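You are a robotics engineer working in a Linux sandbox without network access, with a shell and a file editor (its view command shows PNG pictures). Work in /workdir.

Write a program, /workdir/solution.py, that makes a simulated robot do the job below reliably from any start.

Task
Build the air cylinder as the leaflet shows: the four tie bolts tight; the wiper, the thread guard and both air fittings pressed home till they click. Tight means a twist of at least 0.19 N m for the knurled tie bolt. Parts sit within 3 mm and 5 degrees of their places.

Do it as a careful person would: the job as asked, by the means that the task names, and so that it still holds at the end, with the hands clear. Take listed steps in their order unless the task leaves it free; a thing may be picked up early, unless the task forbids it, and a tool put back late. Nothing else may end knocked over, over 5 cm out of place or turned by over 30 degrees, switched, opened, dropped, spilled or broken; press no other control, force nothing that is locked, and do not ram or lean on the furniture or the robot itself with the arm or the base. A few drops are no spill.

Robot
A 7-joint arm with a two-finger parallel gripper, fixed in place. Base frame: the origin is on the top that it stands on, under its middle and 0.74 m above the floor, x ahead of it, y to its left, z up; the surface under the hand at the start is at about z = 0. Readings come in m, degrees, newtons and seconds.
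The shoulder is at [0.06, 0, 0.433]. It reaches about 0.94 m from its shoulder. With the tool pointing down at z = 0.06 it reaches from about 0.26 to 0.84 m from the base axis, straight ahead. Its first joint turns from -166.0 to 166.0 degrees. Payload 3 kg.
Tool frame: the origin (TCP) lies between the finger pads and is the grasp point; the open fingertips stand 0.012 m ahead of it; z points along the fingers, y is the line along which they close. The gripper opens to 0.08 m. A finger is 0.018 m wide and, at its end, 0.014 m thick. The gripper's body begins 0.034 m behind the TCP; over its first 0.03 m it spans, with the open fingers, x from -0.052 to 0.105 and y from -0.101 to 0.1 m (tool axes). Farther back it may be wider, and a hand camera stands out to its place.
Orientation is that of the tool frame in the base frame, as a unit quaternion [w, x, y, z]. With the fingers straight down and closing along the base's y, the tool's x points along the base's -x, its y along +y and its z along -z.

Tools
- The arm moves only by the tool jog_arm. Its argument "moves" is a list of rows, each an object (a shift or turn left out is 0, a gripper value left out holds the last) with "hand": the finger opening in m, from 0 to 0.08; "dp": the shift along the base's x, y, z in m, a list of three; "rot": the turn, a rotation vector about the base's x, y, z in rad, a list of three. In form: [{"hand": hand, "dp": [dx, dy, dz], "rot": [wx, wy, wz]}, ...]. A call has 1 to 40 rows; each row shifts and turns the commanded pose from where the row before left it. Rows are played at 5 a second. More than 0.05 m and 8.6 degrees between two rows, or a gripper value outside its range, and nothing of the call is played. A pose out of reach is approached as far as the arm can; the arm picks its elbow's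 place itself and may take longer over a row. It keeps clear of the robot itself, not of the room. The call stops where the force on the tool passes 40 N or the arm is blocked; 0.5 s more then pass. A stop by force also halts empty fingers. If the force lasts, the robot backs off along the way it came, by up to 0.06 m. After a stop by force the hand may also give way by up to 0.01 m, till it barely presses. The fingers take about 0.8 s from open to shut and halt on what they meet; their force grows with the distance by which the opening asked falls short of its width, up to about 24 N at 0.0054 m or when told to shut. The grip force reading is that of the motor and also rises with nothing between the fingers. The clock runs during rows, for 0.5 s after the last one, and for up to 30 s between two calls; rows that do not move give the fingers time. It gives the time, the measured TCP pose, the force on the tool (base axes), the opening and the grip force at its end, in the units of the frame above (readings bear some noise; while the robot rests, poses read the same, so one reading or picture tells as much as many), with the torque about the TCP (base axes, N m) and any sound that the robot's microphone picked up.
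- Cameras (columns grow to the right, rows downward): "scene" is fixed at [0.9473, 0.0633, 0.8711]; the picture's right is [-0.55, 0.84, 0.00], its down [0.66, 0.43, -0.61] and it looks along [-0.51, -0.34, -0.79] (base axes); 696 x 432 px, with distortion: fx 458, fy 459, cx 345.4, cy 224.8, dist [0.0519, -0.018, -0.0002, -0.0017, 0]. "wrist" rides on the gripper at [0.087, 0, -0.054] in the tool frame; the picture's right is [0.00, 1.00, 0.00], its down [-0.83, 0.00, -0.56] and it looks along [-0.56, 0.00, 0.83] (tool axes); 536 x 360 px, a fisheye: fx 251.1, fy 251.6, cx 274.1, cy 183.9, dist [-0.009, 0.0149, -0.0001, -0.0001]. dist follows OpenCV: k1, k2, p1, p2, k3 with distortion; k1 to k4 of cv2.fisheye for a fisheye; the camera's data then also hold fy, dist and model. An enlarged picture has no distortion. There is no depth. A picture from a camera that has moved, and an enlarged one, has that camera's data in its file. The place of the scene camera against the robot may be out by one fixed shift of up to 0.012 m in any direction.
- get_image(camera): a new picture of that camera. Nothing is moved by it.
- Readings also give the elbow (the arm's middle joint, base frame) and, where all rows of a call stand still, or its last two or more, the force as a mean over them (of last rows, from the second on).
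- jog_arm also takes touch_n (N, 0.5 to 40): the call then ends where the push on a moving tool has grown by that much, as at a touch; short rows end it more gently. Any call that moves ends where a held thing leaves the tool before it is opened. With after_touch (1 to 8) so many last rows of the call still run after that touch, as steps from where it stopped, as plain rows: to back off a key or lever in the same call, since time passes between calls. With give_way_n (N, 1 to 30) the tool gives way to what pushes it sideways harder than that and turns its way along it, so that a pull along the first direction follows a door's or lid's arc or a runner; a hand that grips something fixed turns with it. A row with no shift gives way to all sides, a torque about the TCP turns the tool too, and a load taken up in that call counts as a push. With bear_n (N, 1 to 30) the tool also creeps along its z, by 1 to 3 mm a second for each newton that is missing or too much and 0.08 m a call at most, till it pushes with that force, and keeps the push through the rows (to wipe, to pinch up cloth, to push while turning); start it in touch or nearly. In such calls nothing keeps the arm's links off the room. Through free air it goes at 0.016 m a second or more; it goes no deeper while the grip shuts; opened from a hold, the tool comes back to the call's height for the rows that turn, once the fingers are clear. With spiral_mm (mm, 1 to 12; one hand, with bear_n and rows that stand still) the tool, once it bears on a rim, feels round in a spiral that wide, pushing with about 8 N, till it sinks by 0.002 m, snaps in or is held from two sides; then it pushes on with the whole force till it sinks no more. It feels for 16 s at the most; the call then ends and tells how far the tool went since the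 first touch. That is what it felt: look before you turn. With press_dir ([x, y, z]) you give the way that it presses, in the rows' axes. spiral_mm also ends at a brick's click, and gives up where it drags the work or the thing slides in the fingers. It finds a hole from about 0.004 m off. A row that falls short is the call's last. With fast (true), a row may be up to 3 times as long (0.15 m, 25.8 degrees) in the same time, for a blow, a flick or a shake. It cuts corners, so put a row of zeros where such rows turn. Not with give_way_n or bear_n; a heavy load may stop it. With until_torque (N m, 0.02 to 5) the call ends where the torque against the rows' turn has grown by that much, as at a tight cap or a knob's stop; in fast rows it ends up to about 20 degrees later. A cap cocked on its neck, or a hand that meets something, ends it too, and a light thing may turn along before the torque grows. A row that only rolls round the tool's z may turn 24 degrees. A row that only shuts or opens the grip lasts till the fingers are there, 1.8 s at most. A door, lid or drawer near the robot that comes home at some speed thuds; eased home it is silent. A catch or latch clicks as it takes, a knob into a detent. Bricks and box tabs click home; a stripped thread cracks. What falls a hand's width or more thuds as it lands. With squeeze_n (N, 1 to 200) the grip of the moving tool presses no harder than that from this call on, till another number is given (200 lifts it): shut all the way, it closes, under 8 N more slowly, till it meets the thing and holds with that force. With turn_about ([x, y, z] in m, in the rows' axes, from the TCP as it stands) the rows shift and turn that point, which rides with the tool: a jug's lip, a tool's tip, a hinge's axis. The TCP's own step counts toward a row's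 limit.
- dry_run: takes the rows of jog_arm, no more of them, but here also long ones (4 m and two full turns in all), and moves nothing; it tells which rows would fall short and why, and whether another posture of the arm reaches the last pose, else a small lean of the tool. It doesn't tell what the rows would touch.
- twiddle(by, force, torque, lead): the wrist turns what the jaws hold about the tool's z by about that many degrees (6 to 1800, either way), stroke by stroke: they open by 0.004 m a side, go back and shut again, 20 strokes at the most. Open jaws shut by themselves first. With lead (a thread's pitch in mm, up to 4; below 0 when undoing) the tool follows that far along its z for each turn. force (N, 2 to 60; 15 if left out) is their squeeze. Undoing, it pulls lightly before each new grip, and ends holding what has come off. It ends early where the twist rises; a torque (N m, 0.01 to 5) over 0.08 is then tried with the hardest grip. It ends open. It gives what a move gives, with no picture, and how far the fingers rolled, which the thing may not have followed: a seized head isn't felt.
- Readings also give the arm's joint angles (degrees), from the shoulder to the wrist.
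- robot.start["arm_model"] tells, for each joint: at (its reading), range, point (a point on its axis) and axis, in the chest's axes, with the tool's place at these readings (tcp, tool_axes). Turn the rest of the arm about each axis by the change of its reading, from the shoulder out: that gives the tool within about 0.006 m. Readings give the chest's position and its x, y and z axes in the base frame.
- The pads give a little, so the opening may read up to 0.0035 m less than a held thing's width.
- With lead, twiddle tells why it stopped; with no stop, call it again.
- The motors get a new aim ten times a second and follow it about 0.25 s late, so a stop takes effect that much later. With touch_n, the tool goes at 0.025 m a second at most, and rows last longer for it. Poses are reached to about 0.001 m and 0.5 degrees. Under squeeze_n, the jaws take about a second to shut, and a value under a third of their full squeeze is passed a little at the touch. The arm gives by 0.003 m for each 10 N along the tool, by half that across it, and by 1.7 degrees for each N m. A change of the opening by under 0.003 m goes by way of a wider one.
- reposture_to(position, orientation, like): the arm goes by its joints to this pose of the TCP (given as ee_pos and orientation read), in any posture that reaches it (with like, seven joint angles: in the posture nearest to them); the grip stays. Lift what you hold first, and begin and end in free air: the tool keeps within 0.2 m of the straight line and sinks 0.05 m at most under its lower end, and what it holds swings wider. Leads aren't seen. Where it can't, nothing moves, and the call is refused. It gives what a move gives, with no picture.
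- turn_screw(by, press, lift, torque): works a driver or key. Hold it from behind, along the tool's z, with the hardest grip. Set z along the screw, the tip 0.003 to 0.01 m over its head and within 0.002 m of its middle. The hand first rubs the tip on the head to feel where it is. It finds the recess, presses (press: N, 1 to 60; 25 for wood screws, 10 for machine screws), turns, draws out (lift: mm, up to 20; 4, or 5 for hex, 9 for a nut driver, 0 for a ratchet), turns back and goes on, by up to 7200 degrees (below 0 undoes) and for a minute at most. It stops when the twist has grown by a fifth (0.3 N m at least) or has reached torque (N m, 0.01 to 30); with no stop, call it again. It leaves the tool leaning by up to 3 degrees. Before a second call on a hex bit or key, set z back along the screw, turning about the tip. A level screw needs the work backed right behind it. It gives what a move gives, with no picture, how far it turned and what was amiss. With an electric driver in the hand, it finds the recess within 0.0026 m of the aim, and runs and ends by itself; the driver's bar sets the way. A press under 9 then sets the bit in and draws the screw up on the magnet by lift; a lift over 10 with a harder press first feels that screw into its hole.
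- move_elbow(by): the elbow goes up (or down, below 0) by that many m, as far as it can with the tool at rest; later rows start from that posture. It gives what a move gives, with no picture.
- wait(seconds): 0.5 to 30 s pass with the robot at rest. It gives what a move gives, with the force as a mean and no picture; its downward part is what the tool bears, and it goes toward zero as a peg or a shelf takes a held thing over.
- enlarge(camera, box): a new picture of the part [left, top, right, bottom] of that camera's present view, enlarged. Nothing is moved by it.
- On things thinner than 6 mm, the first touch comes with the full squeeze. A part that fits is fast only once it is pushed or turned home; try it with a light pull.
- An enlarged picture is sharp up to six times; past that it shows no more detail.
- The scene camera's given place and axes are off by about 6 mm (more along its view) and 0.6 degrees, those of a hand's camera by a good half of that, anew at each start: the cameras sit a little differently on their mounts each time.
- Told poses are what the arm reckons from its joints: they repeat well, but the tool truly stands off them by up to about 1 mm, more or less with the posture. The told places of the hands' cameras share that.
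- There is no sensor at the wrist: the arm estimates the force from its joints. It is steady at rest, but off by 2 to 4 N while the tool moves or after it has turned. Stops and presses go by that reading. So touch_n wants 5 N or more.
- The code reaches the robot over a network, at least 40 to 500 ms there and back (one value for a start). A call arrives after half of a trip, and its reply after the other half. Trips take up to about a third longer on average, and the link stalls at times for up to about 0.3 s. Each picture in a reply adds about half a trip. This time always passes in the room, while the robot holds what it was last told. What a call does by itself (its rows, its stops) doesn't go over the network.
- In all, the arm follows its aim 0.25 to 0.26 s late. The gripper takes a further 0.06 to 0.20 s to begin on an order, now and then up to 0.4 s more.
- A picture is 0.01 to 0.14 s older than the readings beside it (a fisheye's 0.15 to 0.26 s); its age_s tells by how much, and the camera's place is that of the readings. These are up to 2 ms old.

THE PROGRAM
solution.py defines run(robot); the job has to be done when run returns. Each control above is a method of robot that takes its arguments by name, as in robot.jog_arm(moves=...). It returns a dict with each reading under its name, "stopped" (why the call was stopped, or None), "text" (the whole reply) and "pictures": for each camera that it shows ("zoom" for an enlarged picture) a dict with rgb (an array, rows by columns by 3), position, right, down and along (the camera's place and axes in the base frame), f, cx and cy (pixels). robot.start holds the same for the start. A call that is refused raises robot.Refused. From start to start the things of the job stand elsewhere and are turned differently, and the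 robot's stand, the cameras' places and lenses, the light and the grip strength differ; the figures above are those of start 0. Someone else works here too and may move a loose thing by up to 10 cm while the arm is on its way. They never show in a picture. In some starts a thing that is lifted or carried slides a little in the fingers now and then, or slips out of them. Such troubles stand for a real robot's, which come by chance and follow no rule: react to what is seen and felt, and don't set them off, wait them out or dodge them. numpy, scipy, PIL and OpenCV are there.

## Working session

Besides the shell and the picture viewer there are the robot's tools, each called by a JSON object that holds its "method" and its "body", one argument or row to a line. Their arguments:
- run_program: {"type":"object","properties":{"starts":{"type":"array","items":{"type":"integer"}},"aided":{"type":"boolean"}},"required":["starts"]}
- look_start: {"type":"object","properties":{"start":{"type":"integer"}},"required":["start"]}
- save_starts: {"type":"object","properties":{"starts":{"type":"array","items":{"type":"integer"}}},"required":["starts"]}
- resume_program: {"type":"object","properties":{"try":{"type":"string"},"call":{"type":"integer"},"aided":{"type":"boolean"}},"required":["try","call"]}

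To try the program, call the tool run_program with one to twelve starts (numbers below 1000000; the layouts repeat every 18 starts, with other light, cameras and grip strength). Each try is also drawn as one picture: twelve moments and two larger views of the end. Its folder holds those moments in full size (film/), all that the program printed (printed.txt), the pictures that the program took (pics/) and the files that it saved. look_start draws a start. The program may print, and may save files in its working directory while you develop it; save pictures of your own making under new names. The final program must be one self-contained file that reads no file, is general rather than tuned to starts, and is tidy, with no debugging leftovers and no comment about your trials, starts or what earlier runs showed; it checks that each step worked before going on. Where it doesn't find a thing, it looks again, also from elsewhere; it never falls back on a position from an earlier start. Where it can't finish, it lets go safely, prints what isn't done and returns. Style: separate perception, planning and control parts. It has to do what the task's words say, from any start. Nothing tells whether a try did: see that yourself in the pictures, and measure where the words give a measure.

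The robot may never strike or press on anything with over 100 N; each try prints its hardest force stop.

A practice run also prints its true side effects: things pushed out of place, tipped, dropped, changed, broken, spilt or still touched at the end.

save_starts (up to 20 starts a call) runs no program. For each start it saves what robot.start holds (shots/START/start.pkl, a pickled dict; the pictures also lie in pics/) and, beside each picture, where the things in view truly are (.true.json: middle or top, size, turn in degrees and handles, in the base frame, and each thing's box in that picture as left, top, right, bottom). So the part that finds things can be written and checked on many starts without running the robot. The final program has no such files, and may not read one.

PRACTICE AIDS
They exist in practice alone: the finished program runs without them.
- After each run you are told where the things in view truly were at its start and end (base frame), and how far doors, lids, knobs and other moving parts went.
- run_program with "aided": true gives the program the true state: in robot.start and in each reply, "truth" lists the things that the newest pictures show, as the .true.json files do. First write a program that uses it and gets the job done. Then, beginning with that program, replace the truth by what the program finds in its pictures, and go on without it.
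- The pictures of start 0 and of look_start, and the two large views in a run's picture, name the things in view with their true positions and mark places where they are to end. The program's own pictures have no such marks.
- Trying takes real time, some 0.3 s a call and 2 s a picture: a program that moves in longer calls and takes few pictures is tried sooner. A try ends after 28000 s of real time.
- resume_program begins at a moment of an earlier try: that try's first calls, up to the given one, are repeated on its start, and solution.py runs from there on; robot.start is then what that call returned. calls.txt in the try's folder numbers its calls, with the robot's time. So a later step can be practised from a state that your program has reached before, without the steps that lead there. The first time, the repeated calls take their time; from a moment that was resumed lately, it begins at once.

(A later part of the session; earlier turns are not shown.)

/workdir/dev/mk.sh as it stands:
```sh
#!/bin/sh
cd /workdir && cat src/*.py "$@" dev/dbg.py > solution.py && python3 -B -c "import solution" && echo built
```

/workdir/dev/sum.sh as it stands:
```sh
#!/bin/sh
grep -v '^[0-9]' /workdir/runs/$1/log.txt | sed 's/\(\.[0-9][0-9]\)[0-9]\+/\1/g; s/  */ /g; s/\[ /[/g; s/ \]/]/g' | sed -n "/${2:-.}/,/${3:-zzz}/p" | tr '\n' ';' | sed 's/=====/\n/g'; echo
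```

{"method": "run_program", "body": {
  "starts": [87,75,77],
  "aided": true
}}

```text
start 87: the program ran to its end; ended at 179 s after 100 calls; force stops 0; side effects: none; picture: runs/016_start87/film.png
truly, at the start (base frame, m): barrel seal middle [0.222, 0.539, 0.012], turned -90.0 degrees; yellow end stop middle [0.454, 0.729, 0.007], turned 0.0 degrees; cylinder barrel middle [0.159, 0.392, 0.045], turned -134.0 degrees; piston rod middle [0.376, 0.626, 0.075], turned 73.0 degrees; sensor ring middle [0.148, 0.722, 0.005], turned -119.0 degrees; stroke spacer middle [0.279, 0.698, 0.009], turned 172.0 degrees; bumper ring middle [0.288, 0.513, 0.005], turned -102.0 degrees; cylinder head middle [0.141, 0.266, 0.021], turned -81.0 degrees; bronze rod bush middle [0.315, 0.191, 0.014], turned 128.0 degrees; knurled tie bolt middle [0.491, 0.138, 0.077], turned -103.0 degrees; knurled tie bolt middle [0.476, 0.077, 0.077], turned -103.0 degrees; knurled tie bolt middle [0.464, 0.021, 0.077], turned -103.0 degrees; knurled tie bolt middle [0.448, -0.04, 0.077], turned -103.0 degrees; rod wiper middle [0.437, 0.242, 0.009], turned -42.0 degrees; red thread guard middle [0.207, 0.667, 0.01], turned -73.0 degrees; green air fitting middle [0.426, 0.122, 0.045], turned -103.0 degrees
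truly, at the end (base frame, m): barrel seal middle [0.33, 0.38, 0.029], turned -156.0 degrees; yellow end stop middle [0.33, 0.38, 0.029], turned -122.0 degrees; cylinder barrel middle [0.159, 0.392, 0.045], turned -134.0 degrees; piston rod middle [0.09, 0.56, 0.075], turned 103.0 degrees; sensor ring middle [0.148, 0.722, 0.005], turned -119.0 degrees; stroke spacer middle [0.279, 0.698, 0.009], turned 172.0 degrees; bumper ring middle [0.288, 0.513, 0.005], turned -102.0 degrees; cylinder head middle [0.141, 0.266, 0.021], turned -81.0 degrees; bronze rod bush middle [0.315, 0.191, 0.014], turned 128.0 degrees; rod wiper middle [0.437, 0.242, 0.009], turned -42.0 degrees; red thread guard middle [0.207, 0.667, 0.01], turned -73.0 degrees; seal rest middle [0.222, 0.539, 0.005], turned -90.0 degrees; air cylinder leaflet middle [0.594, 0.449, 0.133], turned -89.0 degrees
yellow end stop: another part had to be put out of the way

start 75: the program ran to its end; ended at 152 s after 83 calls; force stops 0; side effects: none; picture: runs/016_start75/film.png
truly, at the start (base frame, m): barrel seal middle [0.28, 0.506, 0.012], turned -105.0 degrees; yellow end stop middle [0.193, 0.373, 0.007], turned 66.0 degrees; cylinder barrel middle [0.448, 0.533, 0.045], turned -180.0 degrees; piston rod middle [0.515, 0.664, 0.075], turned -62.0 degrees; sensor ring middle [0.415, 0.645, 0.005], turned -3.0 degrees; stroke spacer middle [0.484, 0.321, 0.009], turned 133.0 degrees; bumper ring middle [0.185, 0.633, 0.005], turned 137.0 degrees; cylinder head middle [0.468, 0.227, 0.021], turned -3.0 degrees; bronze rod bush middle [0.179, 0.261, 0.014], turned -71.0 degrees; knurled tie bolt middle [0.438, 0.131, 0.077], turned -92.0 degrees; knurled tie bolt middle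 [0.435, 0.068, 0.077], turned -92.0 degrees; knurled tie bolt middle [0.434, 0.011, 0.077], turned -92.0 degrees; knurled tie bolt middle [0.431, -0.052, 0.077], turned -92.0 degrees; rod wiper middle [0.61, -0.015, 0.009], turned -60.0 degrees; red thread guard middle [0.156, 0.447, 0.01], turned 180.0 degrees; green air fitting middle [0.377, 0.102, 0.045], turned -92.0 degrees
truly, at the end (base frame, m): barrel seal middle [0.33, 0.331, 0.029], turned -124.0 degrees; yellow end stop middle [0.33, 0.33, 0.029], turned 55.0 degrees; cylinder barrel middle [0.448, 0.533, 0.045], turned -180.0 degrees; piston rod middle [0.515, 0.664, 0.075], turned -62.0 degrees; sensor ring middle [0.415, 0.645, 0.005], turned -3.0 degrees; stroke spacer middle [0.484, 0.321, 0.009], turned 133.0 degrees; bumper ring middle [0.185, 0.633, 0.005], turned 137.0 degrees; cylinder head middle [0.468, 0.227, 0.021], turned -3.0 degrees; bronze rod bush middle [0.179, 0.261, 0.014], turned -71.0 degrees; rod wiper middle [0.61, -0.015, 0.009], turned -60.0 degrees; red thread guard middle [0.156, 0.447, 0.01], turned 180.0 degrees; seal rest middle [0.28, 0.506, 0.005], turned -105.0 degrees; bolt stand middle [0.405, 0.041, 0.02], turned -92.0 degrees; air cylinder leaflet middle [0.662, 0.393, 0.133], turned -90.0 degrees

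start 77: the program ran to its end; ended at 153 s after 86 calls; force stops 0; side effects: none; picture: runs/016_start77/film.png
truly, at the start (base frame, m): barrel seal middle [0.601, 0.151, 0.012], turned -112.0 degrees; yellow end stop middle [0.297, -0.102, 0.007], turned -81.0 degrees; cylinder barrel middle [0.34, 0.183, 0.045], turned 166.0 degrees; piston rod middle [0.717, 0.118, 0.075], turned 25.0 degrees; sensor ring middle [0.495, -0.146, 0.005], turned -10.0 degrees; stroke spacer middle [0.321, 0.047, 0.009], turned -172.0 degrees; bumper ring middle [0.736, 0.228, 0.005], turned 10.0 degrees; cylinder head middle [0.197, -0.056, 0.021], turned -138.0 degrees; bronze rod bush middle [0.152, -0.248, 0.014], turned 111.0 degrees; knurled tie bolt middle [0.392, -0.308, 0.077], turned -151.0 degrees; knurled tie bolt middle [0.337, -0.338, 0.077], turned -151.0 degrees; knurled tie bolt middle [0.287, -0.367, 0.077], turned -151.0 degrees; knurled tie bolt middle [0.232, -0.396, 0.077], turned -151.0 degrees; rod wiper middle [0.311, -0.534, 0.009], turned -144.0 degrees; red thread guard middle [0.609, -0.077, 0.01], turned 93.0 degrees; green air fitting middle [0.335, -0.271, 0.045], turned -151.0 degrees
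truly, at the end (base frame, m): barrel seal middle [0.431, -0.035, 0.029], turned -162.0 degrees; yellow end stop middle [0.431, -0.035, 0.029], turned -111.0 degrees; cylinder barrel middle [0.34, 0.183, 0.045], turned 166.0 degrees; piston rod middle [0.717, 0.118, 0.075], turned 25.0 degrees; sensor ring middle [0.495, -0.146, 0.005], turned -10.0 degrees; stroke spacer middle [0.321, 0.047, 0.009], turned -172.0 degrees; bumper ring middle [0.736, 0.228, 0.005], turned 10.0 degrees; cylinder head middle [0.197, -0.056, 0.021], turned -138.0 degrees; bronze rod bush middle [0.152, -0.248, 0.014], turned 111.0 degrees; knurled tie bolt middle [0.232, -0.396, 0.077], turned -151.0 degrees; red thread guard middle [0.609, -0.077, 0.01], turned 93.0 degrees; seal rest middle [0.601, 0.151, 0.005], turned -112.0 degrees; bolt stand middle [0.298, -0.326, 0.02], turned -151.0 degrees; air cylinder leaflet middle [0.719, -0.199, 0.133], turned -138.0 degrees
```

```bash
cd /workdir; for n in 87 75 77; do dev/sum.sh 016_start$n; done; dev/mk.sh
```

```text
 calibrated 6 0.19 [330.32 379.75 0.] 179.96; 
 yellow end stop 0; close look 0.73 [-1.36 -0.21 0.3] 0.0 pitch -0.0; set down [90.42 559.89 0.] 0.27; SETBACK another part had to be put out of the way; close look 0.83 [0.04 -1.5 -0.91] 0.0 pitch -29.99; hold 0.79 [1.59 -0.23 -1.06] -29.95; mate 0.76 0.65 [0.16 -0.16 0.58] -0.19; down [-0.15 -0.27 4.93]; down [-0.15 -0.27 4.93]; seated 0.72 0.80 [0.47 -0.06 0.36] 22.66 0.0; 
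 barrel seal 1; close look 0.83 [1.26 -0.95 0.73] 0.0 pitch -0.0; hold 0.77 [0.1 -0.16 -0.09] 0.06; mate 0.74 0.89 [-0.05 -0.6 0.02] -0.06; down [0.08 -0.02 8.1]; down [0.08 -0.02 8.1]; seated 0.59 0.67 [-0.41 -0.39 0.35] 27.65 0.0;
 calibrated 6 0.32 [329.96 330.53 0.] 179.92; 
 yellow end stop 0; close look 0.77 [0.33 -0.85 0.65] 0.0 pitch -0.0; hold 0.73 [0.08 0.04 0.06] 0.31; mate 0.77 0.68 [0.35 -0.39 0.54] -0.03; down [0.3 0.25 5.05]; down [0.3 0.25 5.05]; seated 0.81 0.73 [0.37 -0.15 0.26] 22.56 0.0; 
 barrel seal 1; close look 0.78 [0.78 -2.42 1.27] 0.0 pitch -0.0; hold 0.75 [-3.2 -0.05 0.46] 0.05; mate 0.72 0.90 [0.07 -0.59 0.44] -0.09; down [-0.03 0.17 8.37]; down [-0.03 0.17 8.37]; seated 0.53 0.67 [-0.06 -0.3 0.83] 28.13 0.0;
 calibrated 6 0.23 [431.34 -35.55 0.] 135.11; 
 yellow end stop 0; close look 0.78 [0.36 0.76 0.36] 0.0 pitch -10.0; hold 0.78 [-0.11 0.02 0.1] -10.24; mate 0.80 0.74 [0.01 0.14 0.14] -0.00; down [-0.39 -0.19 4.91]; down [-0.39 -0.19 4.91]; seated 0.82 0.79 [0.01 0.45 0.07] 22.36 0.0; 
 barrel seal 1; close look 0.83 [0.28 0.02 0.7] 0.0 pitch -0.0; hold 0.76 [0.1 0.15 -0.33] 0.01; mate 0.74 0.89 [-0.02 0.14 0.13] -0.01; down [-0.38 -0.29 7.9]; down [-0.38 -0.29 7.9]; seated 0.58 0.69 [-0.09 0.47 0.4] 27.69 0.0;
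built
```

{"method": "run_program", "body": {
  "starts": [90,91,92,94,95,96,98,100,101,102,103,105],
  "aided": true
}}

```text
start 90: the program ran to its end; ended at 943 s after 328 calls; force stops 0; side effects: none; picture: runs/017_start90/film.png
truly, at the start (base frame, m): barrel seal middle [0.505, -0.178, 0.012], turned -179.0 degrees; yellow end stop middle [0.591, -0.311, 0.007], turned 67.0 degrees; cylinder barrel middle [0.395, -0.448, 0.045], turned -4.0 degrees; piston rod middle [0.784, -0.301, 0.075], turned -168.0 degrees; sensor ring middle [0.671, -0.472, 0.005], turned 78.0 degrees; stroke spacer middle [0.506, -0.079, 0.009], turned 67.0 degrees; bumper ring middle [0.73, -0.228, 0.005], turned -95.0 degrees; cylinder head middle [0.359, -0.16, 0.021], turned -158.0 degrees; bronze rod bush middle [-0.008, -0.422, 0.014], turned -109.0 degrees; knurled tie bolt middle [0.26, -0.41, 0.077], turned -167.0 degrees; knurled tie bolt middle [0.199, -0.423, 0.077], turned -167.0 degrees; knurled tie bolt middle [0.143, -0.437, 0.077], turned -167.0 degrees; knurled tie bolt middle [0.082, -0.45, 0.077], turned -167.0 degrees; rod wiper middle [0.18, -0.267, 0.009], turned 95.0 degrees; red thread guard middle [0.507, -0.46, 0.01], turned -45.0 degrees; green air fitting middle [0.217, -0.359, 0.045], turned -167.0 degrees
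truly, at the end (base frame, m): cylinder barrel middle [0.43, -0.33, 0.076], turned 1.0 degrees; piston rod middle [0.43, -0.33, 0.111], turned 177.0 degrees; cylinder head middle [0.412, -0.33, 0.135], turned 180.0 degrees; bronze rod bush middle [-0.008, -0.422, 0.014], turned -109.0 degrees; knurled tie bolt middle [0.396, -0.364, 0.097], turned 177.0 degrees; knurled tie bolt middle [0.464, -0.296, 0.097], turned -169.0 degrees; knurled tie bolt middle [0.396, -0.296, 0.103], turned -92.0 degrees; knurled tie bolt middle [0.464, -0.364, 0.103], turned -121.0 degrees; rod wiper middle [0.18, -0.267, 0.009], turned 95.0 degrees; red thread guard middle [0.507, -0.46, 0.01], turned -45.0 degrees; green air fitting middle [0.217, -0.359, 0.045], turned -167.0 degrees; yellow air fitting middle [0.1, -0.385, 0.045], turned -167.0 degrees; seal rest middle [0.506, -0.178, 0.005], turned -179.0 degrees; air cylinder leaflet middle [0.381, -0.628, 0.133], turned 175.0 degrees; bolt stand middle [0.165, -0.401, 0.02], turned -167.0 degrees
tightening a tie bolt: it is not tight yet
tightening a tie bolt: it is not tight yet
tightening a tie bolt: a bolt is out of the hand's reach
tightening a tie bolt: a bolt is out of the hand's reach
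tightening a tie bolt: a bolt is out of the hand's reach
tightening a tie bolt: a bolt is out of the hand's reach
tightening a tie bolt: a bolt is out of the hand's reach
tightening a tie bolt: a bolt is out of the hand's reach
tightening a tie bolt: a bolt is out of the hand's reach
tightening a tie bolt: a bolt is out of the hand's reach
tightening a tie bolt: a bolt is out of the hand's reach
tightening a tie bolt: a bolt is out of the hand's reach
Not fitted: bronze rod bush, rod wiper, red thread guard, yellow air fitting, green air fitting; the tie bolts are not all tight.

start 91: the program ran to its end; ended at 1203 s after 386 calls; force stops 0; side effects: none; picture: runs/017_start91/film.png
truly, at the start (base frame, m): barrel seal middle [0.144, 0.618, 0.012], turned -122.0 degrees; yellow end stop middle [0.036, 0.673, 0.007], turned 37.0 degrees; cylinder barrel middle [0.434, 0.646, 0.045], turned 66.0 degrees; piston rod middle [0.358, 0.785, 0.075], turned 151.0 degrees; sensor ring middle [0.167, 0.8, 0.005], turned 117.0 degrees; stroke spacer middle [0.314, 0.664, 0.009], turned -71.0 degrees; bumper ring middle [0.494, 0.486, 0.005], turned 81.0 degrees; cylinder head middle [0.146, 0.462, 0.021], turned -24.0 degrees; bronze rod bush middle [0.48, 0.222, 0.014], turned 127.0 degrees; knurled tie bolt middle [0.411, 0.272, 0.077], turned -107.0 degrees; knurled tie bolt middle [0.391, 0.213, 0.077], turned -107.0 degrees; knurled tie bolt middle [0.375, 0.157, 0.077], turned -107.0 degrees; knurled tie bolt middle [0.356, 0.098, 0.077], turned -107.0 degrees; rod wiper middle [0.561, 0.14, 0.009], turned -39.0 degrees; red thread guard middle [0.248, 0.727, 0.01], turned -13.0 degrees; green air fitting middle [0.344, 0.26, 0.045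], turned -107.0 degrees
truly, at the end (base frame, m): cylinder barrel middle [0.33, 0.48, 0.076], turned 106.0 degrees; piston rod middle [0.33, 0.48, 0.111], turned 141.0 degrees; cylinder head middle [0.33, 0.462, 0.135], turned -90.0 degrees; bronze rod bush middle [0.48, 0.222, 0.014], turned 127.0 degrees; knurled tie bolt middle [0.364, 0.446, 0.097], turned -120.0 degrees; knurled tie bolt middle [0.296, 0.514, 0.097], turned -104.0 degrees; knurled tie bolt middle [0.296, 0.446, 0.103], turned -24.0 degrees; knurled tie bolt middle [0.364, 0.514, 0.103], turned -68.0 degrees; rod wiper middle [0.561, 0.14, 0.009], turned -39.0 degrees; red thread guard middle [0.248, 0.727, 0.01], turned -13.0 degrees; green air fitting middle [0.344, 0.26, 0.045], turned -107.0 degrees; yellow air fitting middle [0.309, 0.146, 0.045], turned -107.0 degrees; seal rest middle [0.145, 0.618, 0.005], turned -122.0 degrees; air cylinder leaflet middle [0.646, 0.436, 0.133], turned -91.0 degrees; bolt stand middle [0.355, 0.194, 0.02], turned -107.0 degrees
tightening a tie bolt: it is not tight yet
tightening a tie bolt: it is not tight yet
tightening a tie bolt: it is not tight yet
tightening a tie bolt: it is not tight yet
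tightening a tie bolt: it is not tight yet
tightening a tie bolt: it is not tight yet
tightening a tie bolt: it is not tight yet
tightening a tie bolt: it is not tight yet
tightening a tie bolt: it is not tight yet
tightening a tie bolt: it is not tight yet
tightening a tie bolt: it is not tight yet
tightening a tie bolt: it is not tight yet
Not fitted: bronze rod bush, rod wiper, red thread guard, yellow air fitting, green air fitting; the tie bolts are not all tight.

start 92: the program ran to its end; ended at 1776 s after 479 calls; force stops 4, the hardest at 40 N; side effects: none; picture: runs/017_start92/film.png
truly, at the start (base frame, m): barrel seal middle [0.263, 0.469, 0.012], turned -130.0 degrees; yellow end stop middle [0.289, 0.731, 0.007], turned 128.0 degrees; cylinder barrel middle [0.431, 0.179, 0.045], turned -123.0 degrees; piston rod middle [0.377, 0.471, 0.075], turned 115.0 degrees; sensor ring middle [0.145, 0.284, 0.005], turned 23.0 degrees; stroke spacer middle [0.395, 0.276, 0.009], turned -176.0 degrees; bumper ring middle [0.393, 0.57, 0.005], turned -69.0 degrees; cylinder head middle [0.238, 0.078, 0.021], turned 30.0 degrees; bronze rod bush middle [0.451, -0.192, 0.014], turned -53.0 degrees; knurled tie bolt middle [0.432, 0.063, 0.077], turned -94.0 degrees; knurled tie bolt middle [0.428, 0.0, 0.077], turned -94.0 degrees; knurled tie bolt middle [0.425, -0.057, 0.077], turned -94.0 degrees; knurled tie bolt middle [0.42, -0.119, 0.077], turned -94.0 degrees; rod wiper middle [0.218, -0.105, 0.009], turned -32.0 degrees; red thread guard middle [0.427, 0.627, 0.01], turned 146.0 degrees; green air fitting middle [0.371, 0.036, 0.045], turned -94.0 degrees
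truly, at the end (base frame, m): cylinder barrel middle [0.28, 0.28, 0.076], turned -133.0 degrees; piston rod middle [0.281, 0.28, 0.111], turned 109.0 degrees; cylinder head middle [0.28, 0.262, 0.135], turned -90.0 degrees; bronze rod bush middle [0.451, -0.192, 0.014], turned -53.0 degrees; knurled tie bolt middle [0.314, 0.246, 0.097], turned -129.0 degrees; knurled tie bolt middle [0.314, 0.314, 0.097], turned -89.0 degrees; knurled tie bolt middle [0.246, 0.246, 0.097], turned -55.0 degrees; knurled tie bolt middle [0.246, 0.314, 0.097], turned -58.0 degrees; rod wiper middle [0.218, -0.105, 0.009], turned -32.0 degrees; red thread guard middle [0.427, 0.627, 0.01], turned 146.0 degrees; green air fitting middle [0.371, 0.036, 0.045], turned -94.0 degrees; yellow air fitting middle [0.363, -0.084, 0.045], turned -94.0 degrees; air cylinder leaflet middle [0.597, 0.311, 0.133], turned -89.0 degrees; seal rest middle [0.263, 0.469, 0.005], turned -130.0 degrees; bolt stand middle [0.397, -0.026, 0.02], turned -94.0 degrees
bumper ring: it is not where it was seen
tightening a tie bolt: the bolt could not be turned (the force on the tool passed its limit at 40 N (the readings are from after the stop); the commanded pose is now the measured one)
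tightening a tie bolt: the arm fell short (stopped in row 2: the force on the tool passed its limit at 40 N (the readings are from after the stop); the commanded pose is now the measured one)
tightening a tie bolt: the arm fell short (stopped in row 2: the force on the tool passed its limit at 40 N (the readings are from after the stop); the commanded pose is now the measured one)
tightening a tie bolt: the arm fell short (stopped in row 2: the force on the tool passed its limit at 40 N (the readings are from after the stop); the commanded pose is now the measured one)
tightening a tie bolt: the arm fell short (stopped in row 2: the held thing left the tool; the commanded pose is now the measured one)
tightening a tie bolt: it is not tight yet
tightening a tie bolt: it is not tight yet
tightening a tie bolt: it is not tight yet
tightening a tie bolt: it is not tight yet
tightening a tie bolt: it is not tight yet
tightening a tie bolt: it is not tight yet
tightening a tie bolt: it is not tight yet
tightening a tie bolt: it is not tight yet
tightening a tie bolt: it is not tight yet
tightening a tie bolt: it is not tight yet
tightening a tie bolt: it is not tight yet
tightening a tie bolt: it is not tight yet
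tightening a tie bolt: it is not tight yet
tightening a tie bolt: it is not tight yet
tightening a tie bolt: it is not tight yet
tightening a tie bolt: it is not tight yet
tightening a tie bolt: it is not tight yet
tightening a tie bolt: a bolt is out of the hand's reach
Not fitted: bronze rod bush, rod wiper, red thread guard, yellow air fitting, green air fitting; the tie bolts are not all tight.

start 94: the program ran to its end; ended at 1078 s after 346 calls; force stops 0; side effects: none; picture: runs/017_start94/film.png
truly, at the start (base frame, m): barrel seal middle [0.25, 0.558, 0.012], turned -88.0 degrees; yellow end stop middle [0.168, 0.667, 0.007], turned 170.0 degrees; cylinder barrel middle [0.375, 0.686, 0.045], turned 100.0 degrees; piston rod middle [0.065, 0.697, 0.075], turned 5.0 degrees; sensor ring middle [0.476, 0.52, 0.005], turned 53.0 degrees; stroke spacer middle [0.372, 0.605, 0.009], turned 93.0 degrees; bumper ring middle [0.548, 0.621, 0.005], turned -50.0 degrees; cylinder head middle [0.127, 0.333, 0.021], turned 50.0 degrees; bronze rod bush middle [0.331, 0.186, 0.014], turned -78.0 degrees; knurled tie bolt middle [0.454, 0.202, 0.077], turned -82.0 degrees; knurled tie bolt middle [0.461, 0.14, 0.077], turned -82.0 degrees; knurled tie bolt middle [0.47, 0.083, 0.077], turned -82.0 degrees; knurled tie bolt middle [0.477, 0.021, 0.077], turned -82.0 degrees; rod wiper middle [0.191, 0.007, 0.009], turned 0.0 degrees; red thread guard middle [0.15, 0.567, 0.01], turned 2.0 degrees; green air fitting middle [0.399, 0.164, 0.045], turned -82.0 degrees
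truly, at the end (base frame, m): piston rod middle [0.33, 0.381, 0.111], turned -30.0 degrees; cylinder head middle [0.33, 0.362, 0.135], turned -90.0 degrees; bronze rod bush middle [0.331, 0.186, 0.014], turned -78.0 degrees; knurled tie bolt middle [0.364, 0.346, 0.097], turned -115.0 degrees; knurled tie bolt middle [0.296, 0.414, 0.097], turned -36.0 degrees; knurled tie bolt middle [0.296, 0.346, 0.103], turned 14.0 degrees; knurled tie bolt middle [0.364, 0.414, 0.103], turned -15.0 degrees; rod wiper middle [0.191, 0.007, 0.009], turned 0.0 degrees; red thread guard middle [0.15, 0.567, 0.01], turned 2.0 degrees; green air fitting middle [0.399, 0.164, 0.045], turned -82.0 degrees; yellow air fitting middle [0.415, 0.045, 0.045], turned -82.0 degrees; air cylinder leaflet middle [0.647, 0.367, 0.133], turned -92.0 degrees; bolt stand middle [0.436, 0.108, 0.02], turned -82.0 degrees; seal rest middle [0.25, 0.558, 0.005], turned -88.0 degrees
tightening a tie bolt: it is not tight yet
tightening a tie bolt: it is not tight yet
tightening a tie bolt: it is not tight yet
tightening a tie bolt: it is not tight yet
tightening a tie bolt: a bolt is out of the hand's reach
tightening a tie bolt: a bolt is out of the hand's reach
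tightening a tie bolt: a bolt is out of the hand's reach
tightening a tie bolt: a bolt is out of the hand's reach
tightening a tie bolt: a bolt is out of the hand's reach
tightening a tie bolt: a bolt is out of the hand's reach
tightening a tie bolt: a bolt is out of the hand's reach
tightening a tie bolt: a bolt is out of the hand's reach
Not fitted: bronze rod bush, rod wiper, red thread guard, yellow air fitting, green air fitting; the tie bolts are not all tight.

start 95: the program ran to its end; ended at 1638 s after 730 calls; force stops 0; side effects: none; picture: runs/017_start95/film.png
truly, at the start (base frame, m): barrel seal middle [0.601, 0.151, 0.012], turned -112.0 degrees; yellow end stop middle [0.297, -0.102, 0.007], turned -81.0 degrees; cylinder barrel middle [0.34, 0.183, 0.045], turned 166.0 degrees; piston rod middle [0.717, 0.118, 0.075], turned 25.0 degrees; sensor ring middle [0.495, -0.146, 0.005], turned -10.0 degrees; stroke spacer middle [0.321, 0.047, 0.009], turned -172.0 degrees; bumper ring middle [0.736, 0.228, 0.005], turned 10.0 degrees; cylinder head middle [0.197, -0.056, 0.021], turned -138.0 degrees; bronze rod bush middle [0.152, -0.248, 0.014], turned 111.0 degrees; knurled tie bolt middle [0.392, -0.308, 0.077], turned -151.0 degrees; knurled tie bolt middle [0.337, -0.338, 0.077], turned -151.0 degrees; knurled tie bolt middle [0.287, -0.367, 0.077], turned -151.0 degrees; knurled tie bolt middle [0.232, -0.396, 0.077], turned -151.0 degrees; rod wiper middle [0.311, -0.534, 0.009], turned -144.0 degrees; red thread guard middle [0.609, -0.077, 0.01], turned 93.0 degrees; green air fitting middle [0.335, -0.271, 0.045], turned -151.0 degrees
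truly, at the end (base frame, m): cylinder barrel middle [0.431, -0.035, 0.077], turned 72.0 degrees; piston rod middle [0.432, -0.035, 0.111], turned 5.0 degrees; stroke spacer middle [0.432, -0.035, 0.074], turned -135.0 degrees; bumper ring middle [0.432, -0.035, 0.088], turned -11.0 degrees; cylinder head middle [0.419, -0.048, 0.135], turned -135.0 degrees; bronze rod bush middle [0.152, -0.248, 0.014], turned 111.0 degrees; knurled tie bolt middle [0.431, -0.083, 0.103], turned -59.0 degrees; knurled tie bolt middle [0.431, 0.013, 0.103], turned -103.0 degrees; red thread guard middle [0.609, -0.077, 0.01], turned 93.0 degrees; seal rest middle [0.601, 0.151, 0.005], turned -112.0 degrees; bolt stand middle [0.298, -0.326, 0.02], turned -151.0 degrees; air cylinder leaflet middle [0.719, -0.199, 0.133], turned -138.0 degrees
cylinder barrel: it is not where it was seen
tie bolt: it slipped out of the fingers
tie bolt: it is out of the hand's reach
tie bolt: it was not found
tie bolt: it was not found
tie bolt: it is out of the hand's reach
tie bolt: it was not found
tie bolt: it was not found
tie bolt: it is out of the hand's reach
tie bolt: it was not found
tie bolt: it was not found
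tie bolt: it was not found
tie bolt: it is out of the hand's reach
Not fitted: tie bolt, tie bolt, bronze rod bush, rod wiper, red thread guard, yellow air fitting, green air fitting; the tie bolts are not all tight.

start 96: the program ran to its end; ended at 1560 s after 440 calls; force stops 0; side effects: none; picture: runs/017_start96/film.png
truly, at the start (base frame, m): barrel seal middle [0.314, 0.359, 0.012], turned -72.0 degrees; yellow end stop middle [0.228, 0.501, 0.007], turned -32.0 degrees; cylinder barrel middle [0.469, 0.136, 0.045], turned -87.0 degrees; piston rod middle [0.556, 0.49, 0.075], turned -137.0 degrees; sensor ring middle [0.307, 0.64, 0.005], turned 19.0 degrees; stroke spacer middle [0.159, 0.339, 0.009], turned -67.0 degrees; bumper ring middle [0.428, 0.385, 0.005], turned -134.0 degrees; cylinder head middle [0.312, -0.027, 0.021], turned -166.0 degrees; bronze rod bush middle [0.209, -0.161, 0.014], turned 112.0 degrees; knurled tie bolt middle [0.483, -0.044, 0.077], turned -84.0 degrees; knurled tie bolt middle [0.489, -0.107, 0.077], turned -84.0 degrees; knurled tie bolt middle [0.496, -0.164, 0.077], turned -84.0 degrees; knurled tie bolt middle [0.502, -0.226, 0.077], turned -84.0 degrees; rod wiper middle [0.305, -0.216, 0.009], turned 128.0 degrees; red thread guard middle [0.21, 0.427, 0.01], turned -113.0 degrees; green air fitting middle [0.427, -0.082, 0.045], turned -84.0 degrees
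truly, at the end (base frame, m): cylinder barrel middle [0.33, 0.18, 0.076], turned -57.0 degrees; piston rod middle [0.33, 0.18, 0.111], turned 33.0 degrees; cylinder head middle [0.33, 0.162, 0.135], turned -90.0 degrees; bronze rod bush middle [0.209, -0.161, 0.014], turned 112.0 degrees; knurled tie bolt middle [0.364, 0.146, 0.097], turned -125.0 degrees; knurled tie bolt middle [0.296, 0.214, 0.097], turned -72.0 degrees; knurled tie bolt middle [0.296, 0.146, 0.103], turned -14.0 degrees; knurled tie bolt middle [0.364, 0.214, 0.103], turned -21.0 degrees; rod wiper middle [0.305, -0.216, 0.009], turned 128.0 degrees; red thread guard middle [0.21, 0.427, 0.01], turned -113.0 degrees; green air fitting middle [0.427, -0.082, 0.045], turned -84.0 degrees; yellow air fitting middle [0.44, -0.201, 0.045], turned -84.0 degrees; seal rest middle [0.313, 0.359, 0.005], turned -72.0 degrees; air cylinder leaflet middle [0.659, 0.102, 0.133], turned -88.0 degrees; bolt stand middle [0.463, -0.138, 0.02], turned -84.0 degrees
tightening a tie bolt: it is not tight yet
tightening a tie bolt: it is not tight yet
tightening a tie bolt: it is not tight yet
tightening a tie bolt: it is not tight yet
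tightening a tie bolt: it is not tight yet
tightening a tie bolt: it is not tight yet
tightening a tie bolt: it is not tight yet
tightening a tie bolt: it is not tight yet
tightening a tie bolt: it is not tight yet
tightening a tie bolt: it is not tight yet
tightening a tie bolt: it is not tight yet
tightening a tie bolt: it is not tight yet
tightening a tie bolt: it is not tight yet
tightening a tie bolt: it is not tight yet
tightening a tie bolt: it is not tight yet
tightening a tie bolt: it is not tight yet
tightening a tie bolt: it is not tight yet
tightening a tie bolt: it is not tight yet
tightening a tie bolt: it is not tight yet
tightening a tie bolt: it is not tight yet
Not fitted: bronze rod bush, rod wiper, red thread guard, yellow air fitting, green air fitting; the tie bolts are not all tight.

start 98: the program ran to its end; ended at 931 s after 333 calls; force stops 0; side effects: none; picture: runs/017_start98/film.png
truly, at the start (base frame, m): barrel seal middle [0.26, 0.508, 0.012], turned -95.0 degrees; yellow end stop middle [0.131, 0.323, 0.007], turned -155.0 degrees; cylinder barrel middle [0.354, 0.648, 0.045], turned 46.0 degrees; piston rod middle [0.576, 0.678, 0.075], turned 86.0 degrees; sensor ring middle [0.264, 0.673, 0.005], turned 86.0 degrees; stroke spacer middle [0.19, 0.278, 0.009], turned 161.0 degrees; bumper ring middle [0.084, 0.485, 0.005], turned 34.0 degrees; cylinder head middle [0.197, 0.102, 0.021], turned -107.0 degrees; bronze rod bush middle [0.311, 0.21, 0.014], turned 64.0 degrees; knurled tie bolt middle [0.462, 0.066, 0.077], turned -102.0 degrees; knurled tie bolt middle [0.448, 0.005, 0.077], turned -102.0 degrees; knurled tie bolt middle [0.437, -0.051, 0.077], turned -102.0 degrees; knurled tie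 bolt middle [0.423, -0.113, 0.077], turned -102.0 degrees; rod wiper middle [0.595, 0.036, 0.009], turned -25.0 degrees; red thread guard middle [0.333, 0.544, 0.01], turned -94.0 degrees; green air fitting middle [0.397, 0.048, 0.045], turned -102.0 degrees
truly, at the end (base frame, m): cylinder barrel middle [0.33, 0.33, 0.076], turned 76.0 degrees; piston rod middle [0.33, 0.33, 0.111], turned 70.0 degrees; cylinder head middle [0.33, 0.312, 0.135], turned -90.0 degrees; bronze rod bush middle [0.311, 0.21, 0.014], turned 64.0 degrees; knurled tie bolt middle [0.364, 0.296, 0.097], turned -55.0 degrees; knurled tie bolt middle [0.364, 0.364, 0.103], turned -51.0 degrees; knurled tie bolt middle [0.296, 0.296, 0.103], turned -110.0 degrees; knurled tie bolt middle [0.296, 0.364, 0.097], turned -19.0 degrees; rod wiper middle [0.595, 0.036, 0.009], turned -25.0 degrees; red thread guard middle [0.333, 0.544, 0.01], turned -94.0 degrees; green air fitting middle [0.397, 0.048, 0.045], turned -102.0 degrees; yellow air fitting middle [0.372, -0.069, 0.045], turned -102.0 degrees; air cylinder leaflet middle [0.623, 0.303, 0.133], turned -90.0 degrees; seal rest middle [0.259, 0.508, 0.005], turned -95.0 degrees; bolt stand middle [0.414, -0.017, 0.02], turned -102.0 degrees
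tightening a tie bolt: it is not tight yet
tightening a tie bolt: it is not tight yet
tightening a tie bolt: it is not tight yet
tightening a tie bolt: it is not tight yet
tightening a tie bolt: a bolt is out of the hand's reach
tightening a tie bolt: a bolt is out of the hand's reach
tightening a tie bolt: a bolt is out of the hand's reach
tightening a tie bolt: a bolt is out of the hand's reach
tightening a tie bolt: a bolt is out of the hand's reach
tightening a tie bolt: a bolt is out of the hand's reach
tightening a tie bolt: a bolt is out of the hand's reach
tightening a tie bolt: a bolt is out of the hand's reach
Not fitted: bronze rod bush, rod wiper, red thread guard, yellow air fitting, green air fitting; the tie bolts are not all tight.

start 100: the program ran to its end; ended at 1432 s after 358 calls; force stops 0; side effects: none; picture: runs/017_start100/film.png
truly, at the start (base frame, m): barrel seal middle [0.574, 0.19, 0.012], turned -148.0 degrees; yellow end stop middle [0.617, 0.355, 0.007], turned -4.0 degrees; cylinder barrel middle [0.558, -0.104, 0.045], turned 101.0 degrees; piston rod middle [0.733, 0.13, 0.075], turned 30.0 degrees; sensor ring middle [0.856, 0.158, 0.005], turned 5.0 degrees; stroke spacer middle [0.686, 0.271, 0.009], turned 115.0 degrees; bumper ring middle [0.745, 0.316, 0.005], turned 84.0 degrees; cylinder head middle [0.381, 0.189, 0.021], turned 97.0 degrees; bronze rod bush middle [0.107, -0.148, 0.014], turned -135.0 degrees; knurled tie bolt middle [0.417, -0.091, 0.077], turned -122.0 degrees; knurled tie bolt middle [0.384, -0.144, 0.077], turned -122.0 degrees; knurled tie bolt middle [0.354, -0.193, 0.077], turned -122.0 degrees; knurled tie bolt middle [0.32, -0.246, 0.077], turned -122.0 degrees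; rod wiper middle [0.412, -0.441, 0.009], turned -86.0 degrees; red thread guard middle [0.688, 0.209, 0.01], turned -94.0 degrees; green air fitting middle [0.35, -0.086, 0.045], turned -122.0 degrees
truly, at the end (base frame, m): piston rod middle [0.502, 0.035, 0.111], turned 20.0 degrees; cylinder head middle [0.49, 0.023, 0.135], turned -134.0 degrees; bronze rod bush middle [0.107, -0.148, 0.014], turned -135.0 degrees; knurled tie bolt middle [0.502, -0.013, 0.097], turned -162.0 degrees; knurled tie bolt middle [0.502, 0.084, 0.097], turned -99.0 degrees; knurled tie bolt middle [0.454, 0.036, 0.097], turned -50.0 degrees; knurled tie bolt middle [0.55, 0.036, 0.097], turned -111.0 degrees; rod wiper middle [0.412, -0.441, 0.009], turned -86.0 degrees; red thread guard middle [0.688, 0.209, 0.01], turned -94.0 degrees; green air fitting middle [0.35, -0.086, 0.045], turned -122.0 degrees; yellow air fitting middle [0.287, -0.188, 0.045], turned -122.0 degrees; bolt stand middle [0.344, -0.153, 0.02], turned -122.0 degrees; seal rest middle [0.574, 0.19, 0.005], turned -148.0 degrees; air cylinder leaflet middle [0.804, -0.138, 0.133], turned -135.0 degrees
tightening a tie bolt: it is not tight yet
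tightening a tie bolt: it is not tight yet
tightening a tie bolt: it is not tight yet
tightening a tie bolt: a bolt is out of the hand's reach
tightening a tie bolt: a bolt is out of the hand's reach
tightening a tie bolt: a bolt is out of the hand's reach
tightening a tie bolt: a bolt is out of the hand's reach
tightening a tie bolt: a bolt is out of the hand's reach
tightening a tie bolt: a bolt is out of the hand's reach
tightening a tie bolt: a bolt is out of the hand's reach
tightening a tie bolt: a bolt is out of the hand's reach
tightening a tie bolt: a bolt is out of the hand's reach
Not fitted: bronze rod bush, rod wiper, red thread guard, yellow air fitting, green air fitting; the tie bolts are not all tight.

start 101: the program ran to its end; ended at 1580 s after 438 calls; force stops 0; side effects: none; picture: runs/017_start101/film.png
truly, at the start (base frame, m): barrel seal middle [0.181, 0.41, 0.012], turned -99.0 degrees; yellow end stop middle [0.264, 0.752, 0.007], turned -2.0 degrees; cylinder barrel middle [0.303, 0.604, 0.045], turned 112.0 degrees; piston rod middle [0.149, 0.568, 0.075], turned 76.0 degrees; sensor ring middle [0.449, 0.308, 0.005], turned -162.0 degrees; stroke spacer middle [0.5, 0.57, 0.009], turned -103.0 degrees; bumper ring middle [0.512, 0.291, 0.005], turned 175.0 degrees; cylinder head middle [0.123, 0.264, 0.021], turned 24.0 degrees; bronze rod bush middle [0.356, -0.128, 0.014], turned -177.0 degrees; knurled tie bolt middle [0.514, 0.13, 0.077], turned -90.0 degrees; knurled tie bolt middle [0.514, 0.067, 0.077], turned -90.0 degrees; knurled tie bolt middle [0.515, 0.01, 0.077], turned -90.0 degrees; knurled tie bolt middle [0.514, -0.053, 0.077], turned -90.0 degrees; rod wiper middle [0.251, -0.069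, 0.009], turned 72.0 degrees; red thread guard middle [0.28, 0.687, 0.01], turned 50.0 degrees; green air fitting middle [0.455, 0.099, 0.045], turned -90.0 degrees
truly, at the end (base frame, m): cylinder barrel middle [0.33, 0.28, 0.076], turned 102.0 degrees; piston rod middle [0.33, 0.281, 0.111], turned 41.0 degrees; cylinder head middle [0.33, 0.262, 0.135], turned -90.0 degrees; bronze rod bush middle [0.356, -0.128, 0.014], turned -177.0 degrees; knurled tie bolt middle [0.296, 0.314, 0.097], turned -94.0 degrees; knurled tie bolt middle [0.364, 0.246, 0.097], turned -96.0 degrees; knurled tie bolt middle [0.364, 0.314, 0.097], turned -75.0 degrees; knurled tie bolt middle [0.296, 0.246, 0.097], turned -15.0 degrees; rod wiper middle [0.251, -0.069, 0.009], turned 72.0 degrees; red thread guard middle [0.28, 0.687, 0.01], turned 50.0 degrees; green air fitting middle [0.455, 0.099, 0.045], turned -90.0 degrees; yellow air fitting middle [0.455, -0.021, 0.045], turned -90.0 degrees; seal rest middle [0.187, 0.414, 0.005], turned -99.0 degrees; air cylinder leaflet middle [0.653, 0.385, 0.133], turned -92.0 degrees; bolt stand middle [0.485, 0.039, 0.02], turned -90.0 degrees
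cylinder barrel: it is not where it was seen
cylinder head: it slipped out of the fingers
tightening a tie bolt: it is not tight yet
tightening a tie bolt: it is not tight yet
tightening a tie bolt: it is not tight yet
tightening a tie bolt: it is not tight yet
tightening a tie bolt: it is not tight yet
tightening a tie bolt: a bolt is out of the hand's reach
tightening a tie bolt: a bolt is out of the hand's reach
tightening a tie bolt: a bolt is out of the hand's reach
tightening a tie bolt: a bolt is out of the hand's reach
tightening a tie bolt: a bolt is out of the hand's reach
tightening a tie bolt: a bolt is out of the hand's reach
tightening a tie bolt: a bolt is out of the hand's reach
tightening a tie bolt: a bolt is out of the hand's reach
tightening a tie bolt: a bolt is out of the hand's reach
tightening a tie bolt: a bolt is out of the hand's reach
Not fitted: bronze rod bush, rod wiper, red thread guard, yellow air fitting, green air fitting; the tie bolts are not all tight.

start 102: the program ran to its end; ended at 1097 s after 347 calls; force stops 0; side effects: none; picture: runs/017_start102/film.png
truly, at the start (base frame, m): barrel seal middle [0.438, 0.246, 0.012], turned -139.0 degrees; yellow end stop middle [0.692, 0.072, 0.007], turned -159.0 degrees; cylinder barrel middle [0.641, 0.18, 0.045], turned 50.0 degrees; piston rod middle [0.663, 0.341, 0.075], turned -92.0 degrees; sensor ring middle [0.762, 0.221, 0.005], turned 110.0 degrees; stroke spacer middle [0.446, 0.347, 0.009], turned -107.0 degrees; bumper ring middle [0.576, 0.011, 0.005], turned -104.0 degrees; cylinder head middle [0.509, -0.102, 0.021], turned -141.0 degrees; bronze rod bush middle [0.295, -0.047, 0.014], turned -108.0 degrees; knurled tie bolt middle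 [0.373, -0.177, 0.077], turned -139.0 degrees; knurled tie bolt middle [0.326, -0.217, 0.077], turned -139.0 degrees; knurled tie bolt middle [0.282, -0.256, 0.077], turned -139.0 degrees; knurled tie bolt middle [0.234, -0.296, 0.077], turned -139.0 degrees; rod wiper middle [0.3, 0.056, 0.009], turned -70.0 degrees; red thread guard middle [0.847, 0.112, 0.01], turned 73.0 degrees; green air fitting middle [0.311, -0.152, 0.045], turned -139.0 degrees
truly, at the end (base frame, m): cylinder barrel middle [0.467, 0.071, 0.076], turned 5.0 degrees; piston rod middle [0.467, 0.071, 0.111], turned -105.0 degrees; cylinder head middle [0.454, 0.058, 0.135], turned -135.0 degrees; bronze rod bush middle [0.295, -0.047, 0.014], turned -108.0 degrees; knurled tie bolt middle [0.467, 0.023, 0.097], turned -151.0 degrees; knurled tie bolt middle [0.515, 0.071, 0.103], turned -61.0 degrees; knurled tie bolt middle [0.467, 0.119, 0.097], turned -92.0 degrees; knurled tie bolt middle [0.419, 0.071, 0.103], turned -34.0 degrees; rod wiper middle [0.3, 0.056, 0.009], turned -70.0 degrees; red thread guard middle [0.847, 0.112, 0.01], turned 73.0 degrees; green air fitting middle [0.311, -0.152, 0.045], turned -139.0 degrees; yellow air fitting middle [0.22, -0.23, 0.045], turned -139.0 degrees; seal rest middle [0.438, 0.246, 0.005], turned -139.0 degrees; air cylinder leaflet middle [0.725, -0.142, 0.133], turned -135.0 degrees; bolt stand middle [0.285, -0.214, 0.02], turned -139.0 degrees
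piston rod: it slipped out of the fingers
tightening a tie bolt: it is not tight yet
tightening a tie bolt: it is not tight yet
tightening a tie bolt: a bolt is out of the hand's reach
tightening a tie bolt: a bolt is out of the hand's reach
tightening a tie bolt: a bolt is out of the hand's reach
tightening a tie bolt: a bolt is out of the hand's reach
tightening a tie bolt: a bolt is out of the hand's reach
tightening a tie bolt: a bolt is out of the hand's reach
tightening a tie bolt: a bolt is out of the hand's reach
tightening a tie bolt: a bolt is out of the hand's reach
tightening a tie bolt: a bolt is out of the hand's reach
tightening a tie bolt: a bolt is out of the hand's reach
Not fitted: bronze rod bush, rod wiper, red thread guard, yellow air fitting, green air fitting; the tie bolts are not all tight.

start 103: the program ran to its end; ended at 1559 s after 639 calls; force stops 0; side effects: none; picture: runs/017_start103/film.png
truly, at the start (base frame, m): barrel seal middle [0.205, 0.544, 0.012], turned -81.0 degrees; yellow end stop middle [0.203, 0.694, 0.007], turned -23.0 degrees; cylinder barrel middle [0.418, 0.385, 0.045], turned -15.0 degrees; piston rod middle [0.351, 0.61, 0.075], turned 164.0 degrees; sensor ring middle [0.061, 0.536, 0.005], turned 173.0 degrees; stroke spacer middle [0.3, 0.498, 0.009], turned -174.0 degrees; bumper ring middle [0.4, 0.75, 0.005], turned -68.0 degrees; cylinder head middle [0.067, 0.355, 0.021], turned -143.0 degrees; bronze rod bush middle [0.203, 0.02, 0.014], turned -47.0 degrees; knurled tie bolt middle [0.41, 0.134, 0.077], turned -88.0 degrees; knurled tie bolt middle [0.411, 0.072, 0.077], turned -88.0 degrees; knurled tie bolt middle [0.414, 0.014, 0.077], turned -88.0 degrees;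 knurled tie bolt middle [0.415, -0.048, 0.077], turned -88.0 degrees; rod wiper middle [0.439, 0.228, 0.009], turned 121.0 degrees; red thread guard middle [0.379, 0.529, 0.01], turned -66.0 degrees; green air fitting middle [0.351, 0.102, 0.045], turned -88.0 degrees
truly, at the end (base frame, m): cylinder barrel middle [0.28, 0.33, 0.077], turned -15.0 degrees; piston rod middle [0.281, 0.33, 0.111], turned 160.0 degrees; cylinder head middle [0.28, 0.312, 0.135], turned -90.0 degrees; bronze rod bush middle [0.203, 0.02, 0.014], turned -47.0 degrees; knurled tie bolt middle [0.314, 0.296, 0.103], turned -63.0 degrees; knurled tie bolt middle [0.409, 0.071, 0.077], turned -85.0 degrees; knurled tie bolt middle [0.414, 0.014, 0.077], turned -88.0 degrees; knurled tie bolt middle [0.246, 0.364, 0.103], turned -31.0 degrees; rod wiper middle [0.439, 0.228, 0.009], turned 121.0 degrees; red thread guard middle [0.379, 0.529, 0.01], turned -66.0 degrees; green air fitting middle [0.351, 0.102, 0.045], turned -88.0 degrees; air cylinder leaflet middle [0.596, 0.373, 0.133], turned -89.0 degrees
tie bolt: it slipped out of the fingers
tie bolt: it was not found
tie bolt: it was not found
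tie bolt: it was not found
tie bolt: it was not found
tie bolt: it was not found
tie bolt: it was not found
tie bolt: it was not found
tie bolt: it was not found
tie bolt: it was not found
tie bolt: it was not found
tie bolt: it was not found
Not fitted: tie bolt, tie bolt, bronze rod bush, rod wiper, red thread guard, yellow air fitting, green air fitting; the tie bolts are not all tight.

start 105: the program ran to its end; ended at 704 s after 317 calls; force stops 0; side effects: none; picture: runs/017_start105/film.png
truly, at the start (base frame, m): barrel seal middle [0.222, 0.539, 0.012], turned -90.0 degrees; yellow end stop middle [0.454, 0.729, 0.007], turned 0.0 degrees; cylinder barrel middle [0.159, 0.392, 0.045], turned -134.0 degrees; piston rod middle [0.376, 0.626, 0.075], turned 73.0 degrees; sensor ring middle [0.148, 0.722, 0.005], turned -119.0 degrees; stroke spacer middle [0.279, 0.698, 0.009], turned 172.0 degrees; bumper ring middle [0.288, 0.513, 0.005], turned -102.0 degrees; cylinder head middle [0.141, 0.266, 0.021], turned -81.0 degrees; bronze rod bush middle [0.315, 0.191, 0.014], turned 128.0 degrees; knurled tie bolt middle [0.491, 0.138, 0.077], turned -103.0 degrees; knurled tie bolt middle [0.476, 0.077, 0.077], turned -103.0 degrees; knurled tie bolt middle [0.464, 0.021, 0.077], turned -103.0 degrees; knurled tie bolt middle [0.448, -0.04, 0.077], turned -103.0 degrees; rod wiper middle [0.437, 0.242, 0.009], turned -42.0 degrees; red thread guard middle [0.207, 0.667, 0.01], turned -73.0 degrees; green air fitting middle [0.426, 0.122, 0.045], turned -103.0 degrees
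truly, at the end (base frame, m): cylinder barrel middle [0.33, 0.38, 0.077], turned -114.0 degrees; piston rod middle [0.33, 0.381, 0.111], turned 68.0 degrees; cylinder head middle [0.33, 0.363, 0.135], turned -90.0 degrees; bronze rod bush middle [0.315, 0.191, 0.014], turned 128.0 degrees; knurled tie bolt middle [0.364, 0.346, 0.097], turned -67.0 degrees; knurled tie bolt middle [0.296, 0.414, 0.103], turned -58.0 degrees; knurled tie bolt middle [0.296, 0.346, 0.103], turned -6.0 degrees; knurled tie bolt middle [0.364, 0.414, 0.103], turned -35.0 degrees; rod wiper middle [0.437, 0.242, 0.009], turned -42.0 degrees; red thread guard middle [0.207, 0.667, 0.01], turned -73.0 degrees; green air fitting middle [0.426, 0.122, 0.045], turned -103.0 degrees; yellow air fitting middle [0.398, 0.005, 0.045], turned -103.0 degrees; air cylinder leaflet middle [0.594, 0.449, 0.133], turned -89.0 degrees; seal rest middle [0.223, 0.539, 0.005], turned -89.0 degrees; bolt stand middle [0.441, 0.057, 0.02], turned -103.0 degrees
yellow end stop: another part had to be put out of the way
running a tie bolt down: a bolt is out of the hand's reach
running a tie bolt down: a bolt is out of the hand's reach
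running a tie bolt down: a bolt is out of the hand's reach
running a tie bolt down: a bolt is out of the hand's reach
running a tie bolt down: a bolt is out of the hand's reach
running a tie bolt down: a bolt is out of the hand's reach
running a tie bolt down: a bolt is out of the hand's reach
running a tie bolt down: a bolt is out of the hand's reach
running a tie bolt down: a bolt is out of the hand's reach
running a tie bolt down: a bolt is out of the hand's reach
running a tie bolt down: a bolt is out of the hand's reach
running a tie bolt down: a bolt is out of the hand's reach
Not fitted: bronze rod bush, rod wiper, red thread guard, yellow air fitting, green air fitting; the tie bolts are not all tight.
```

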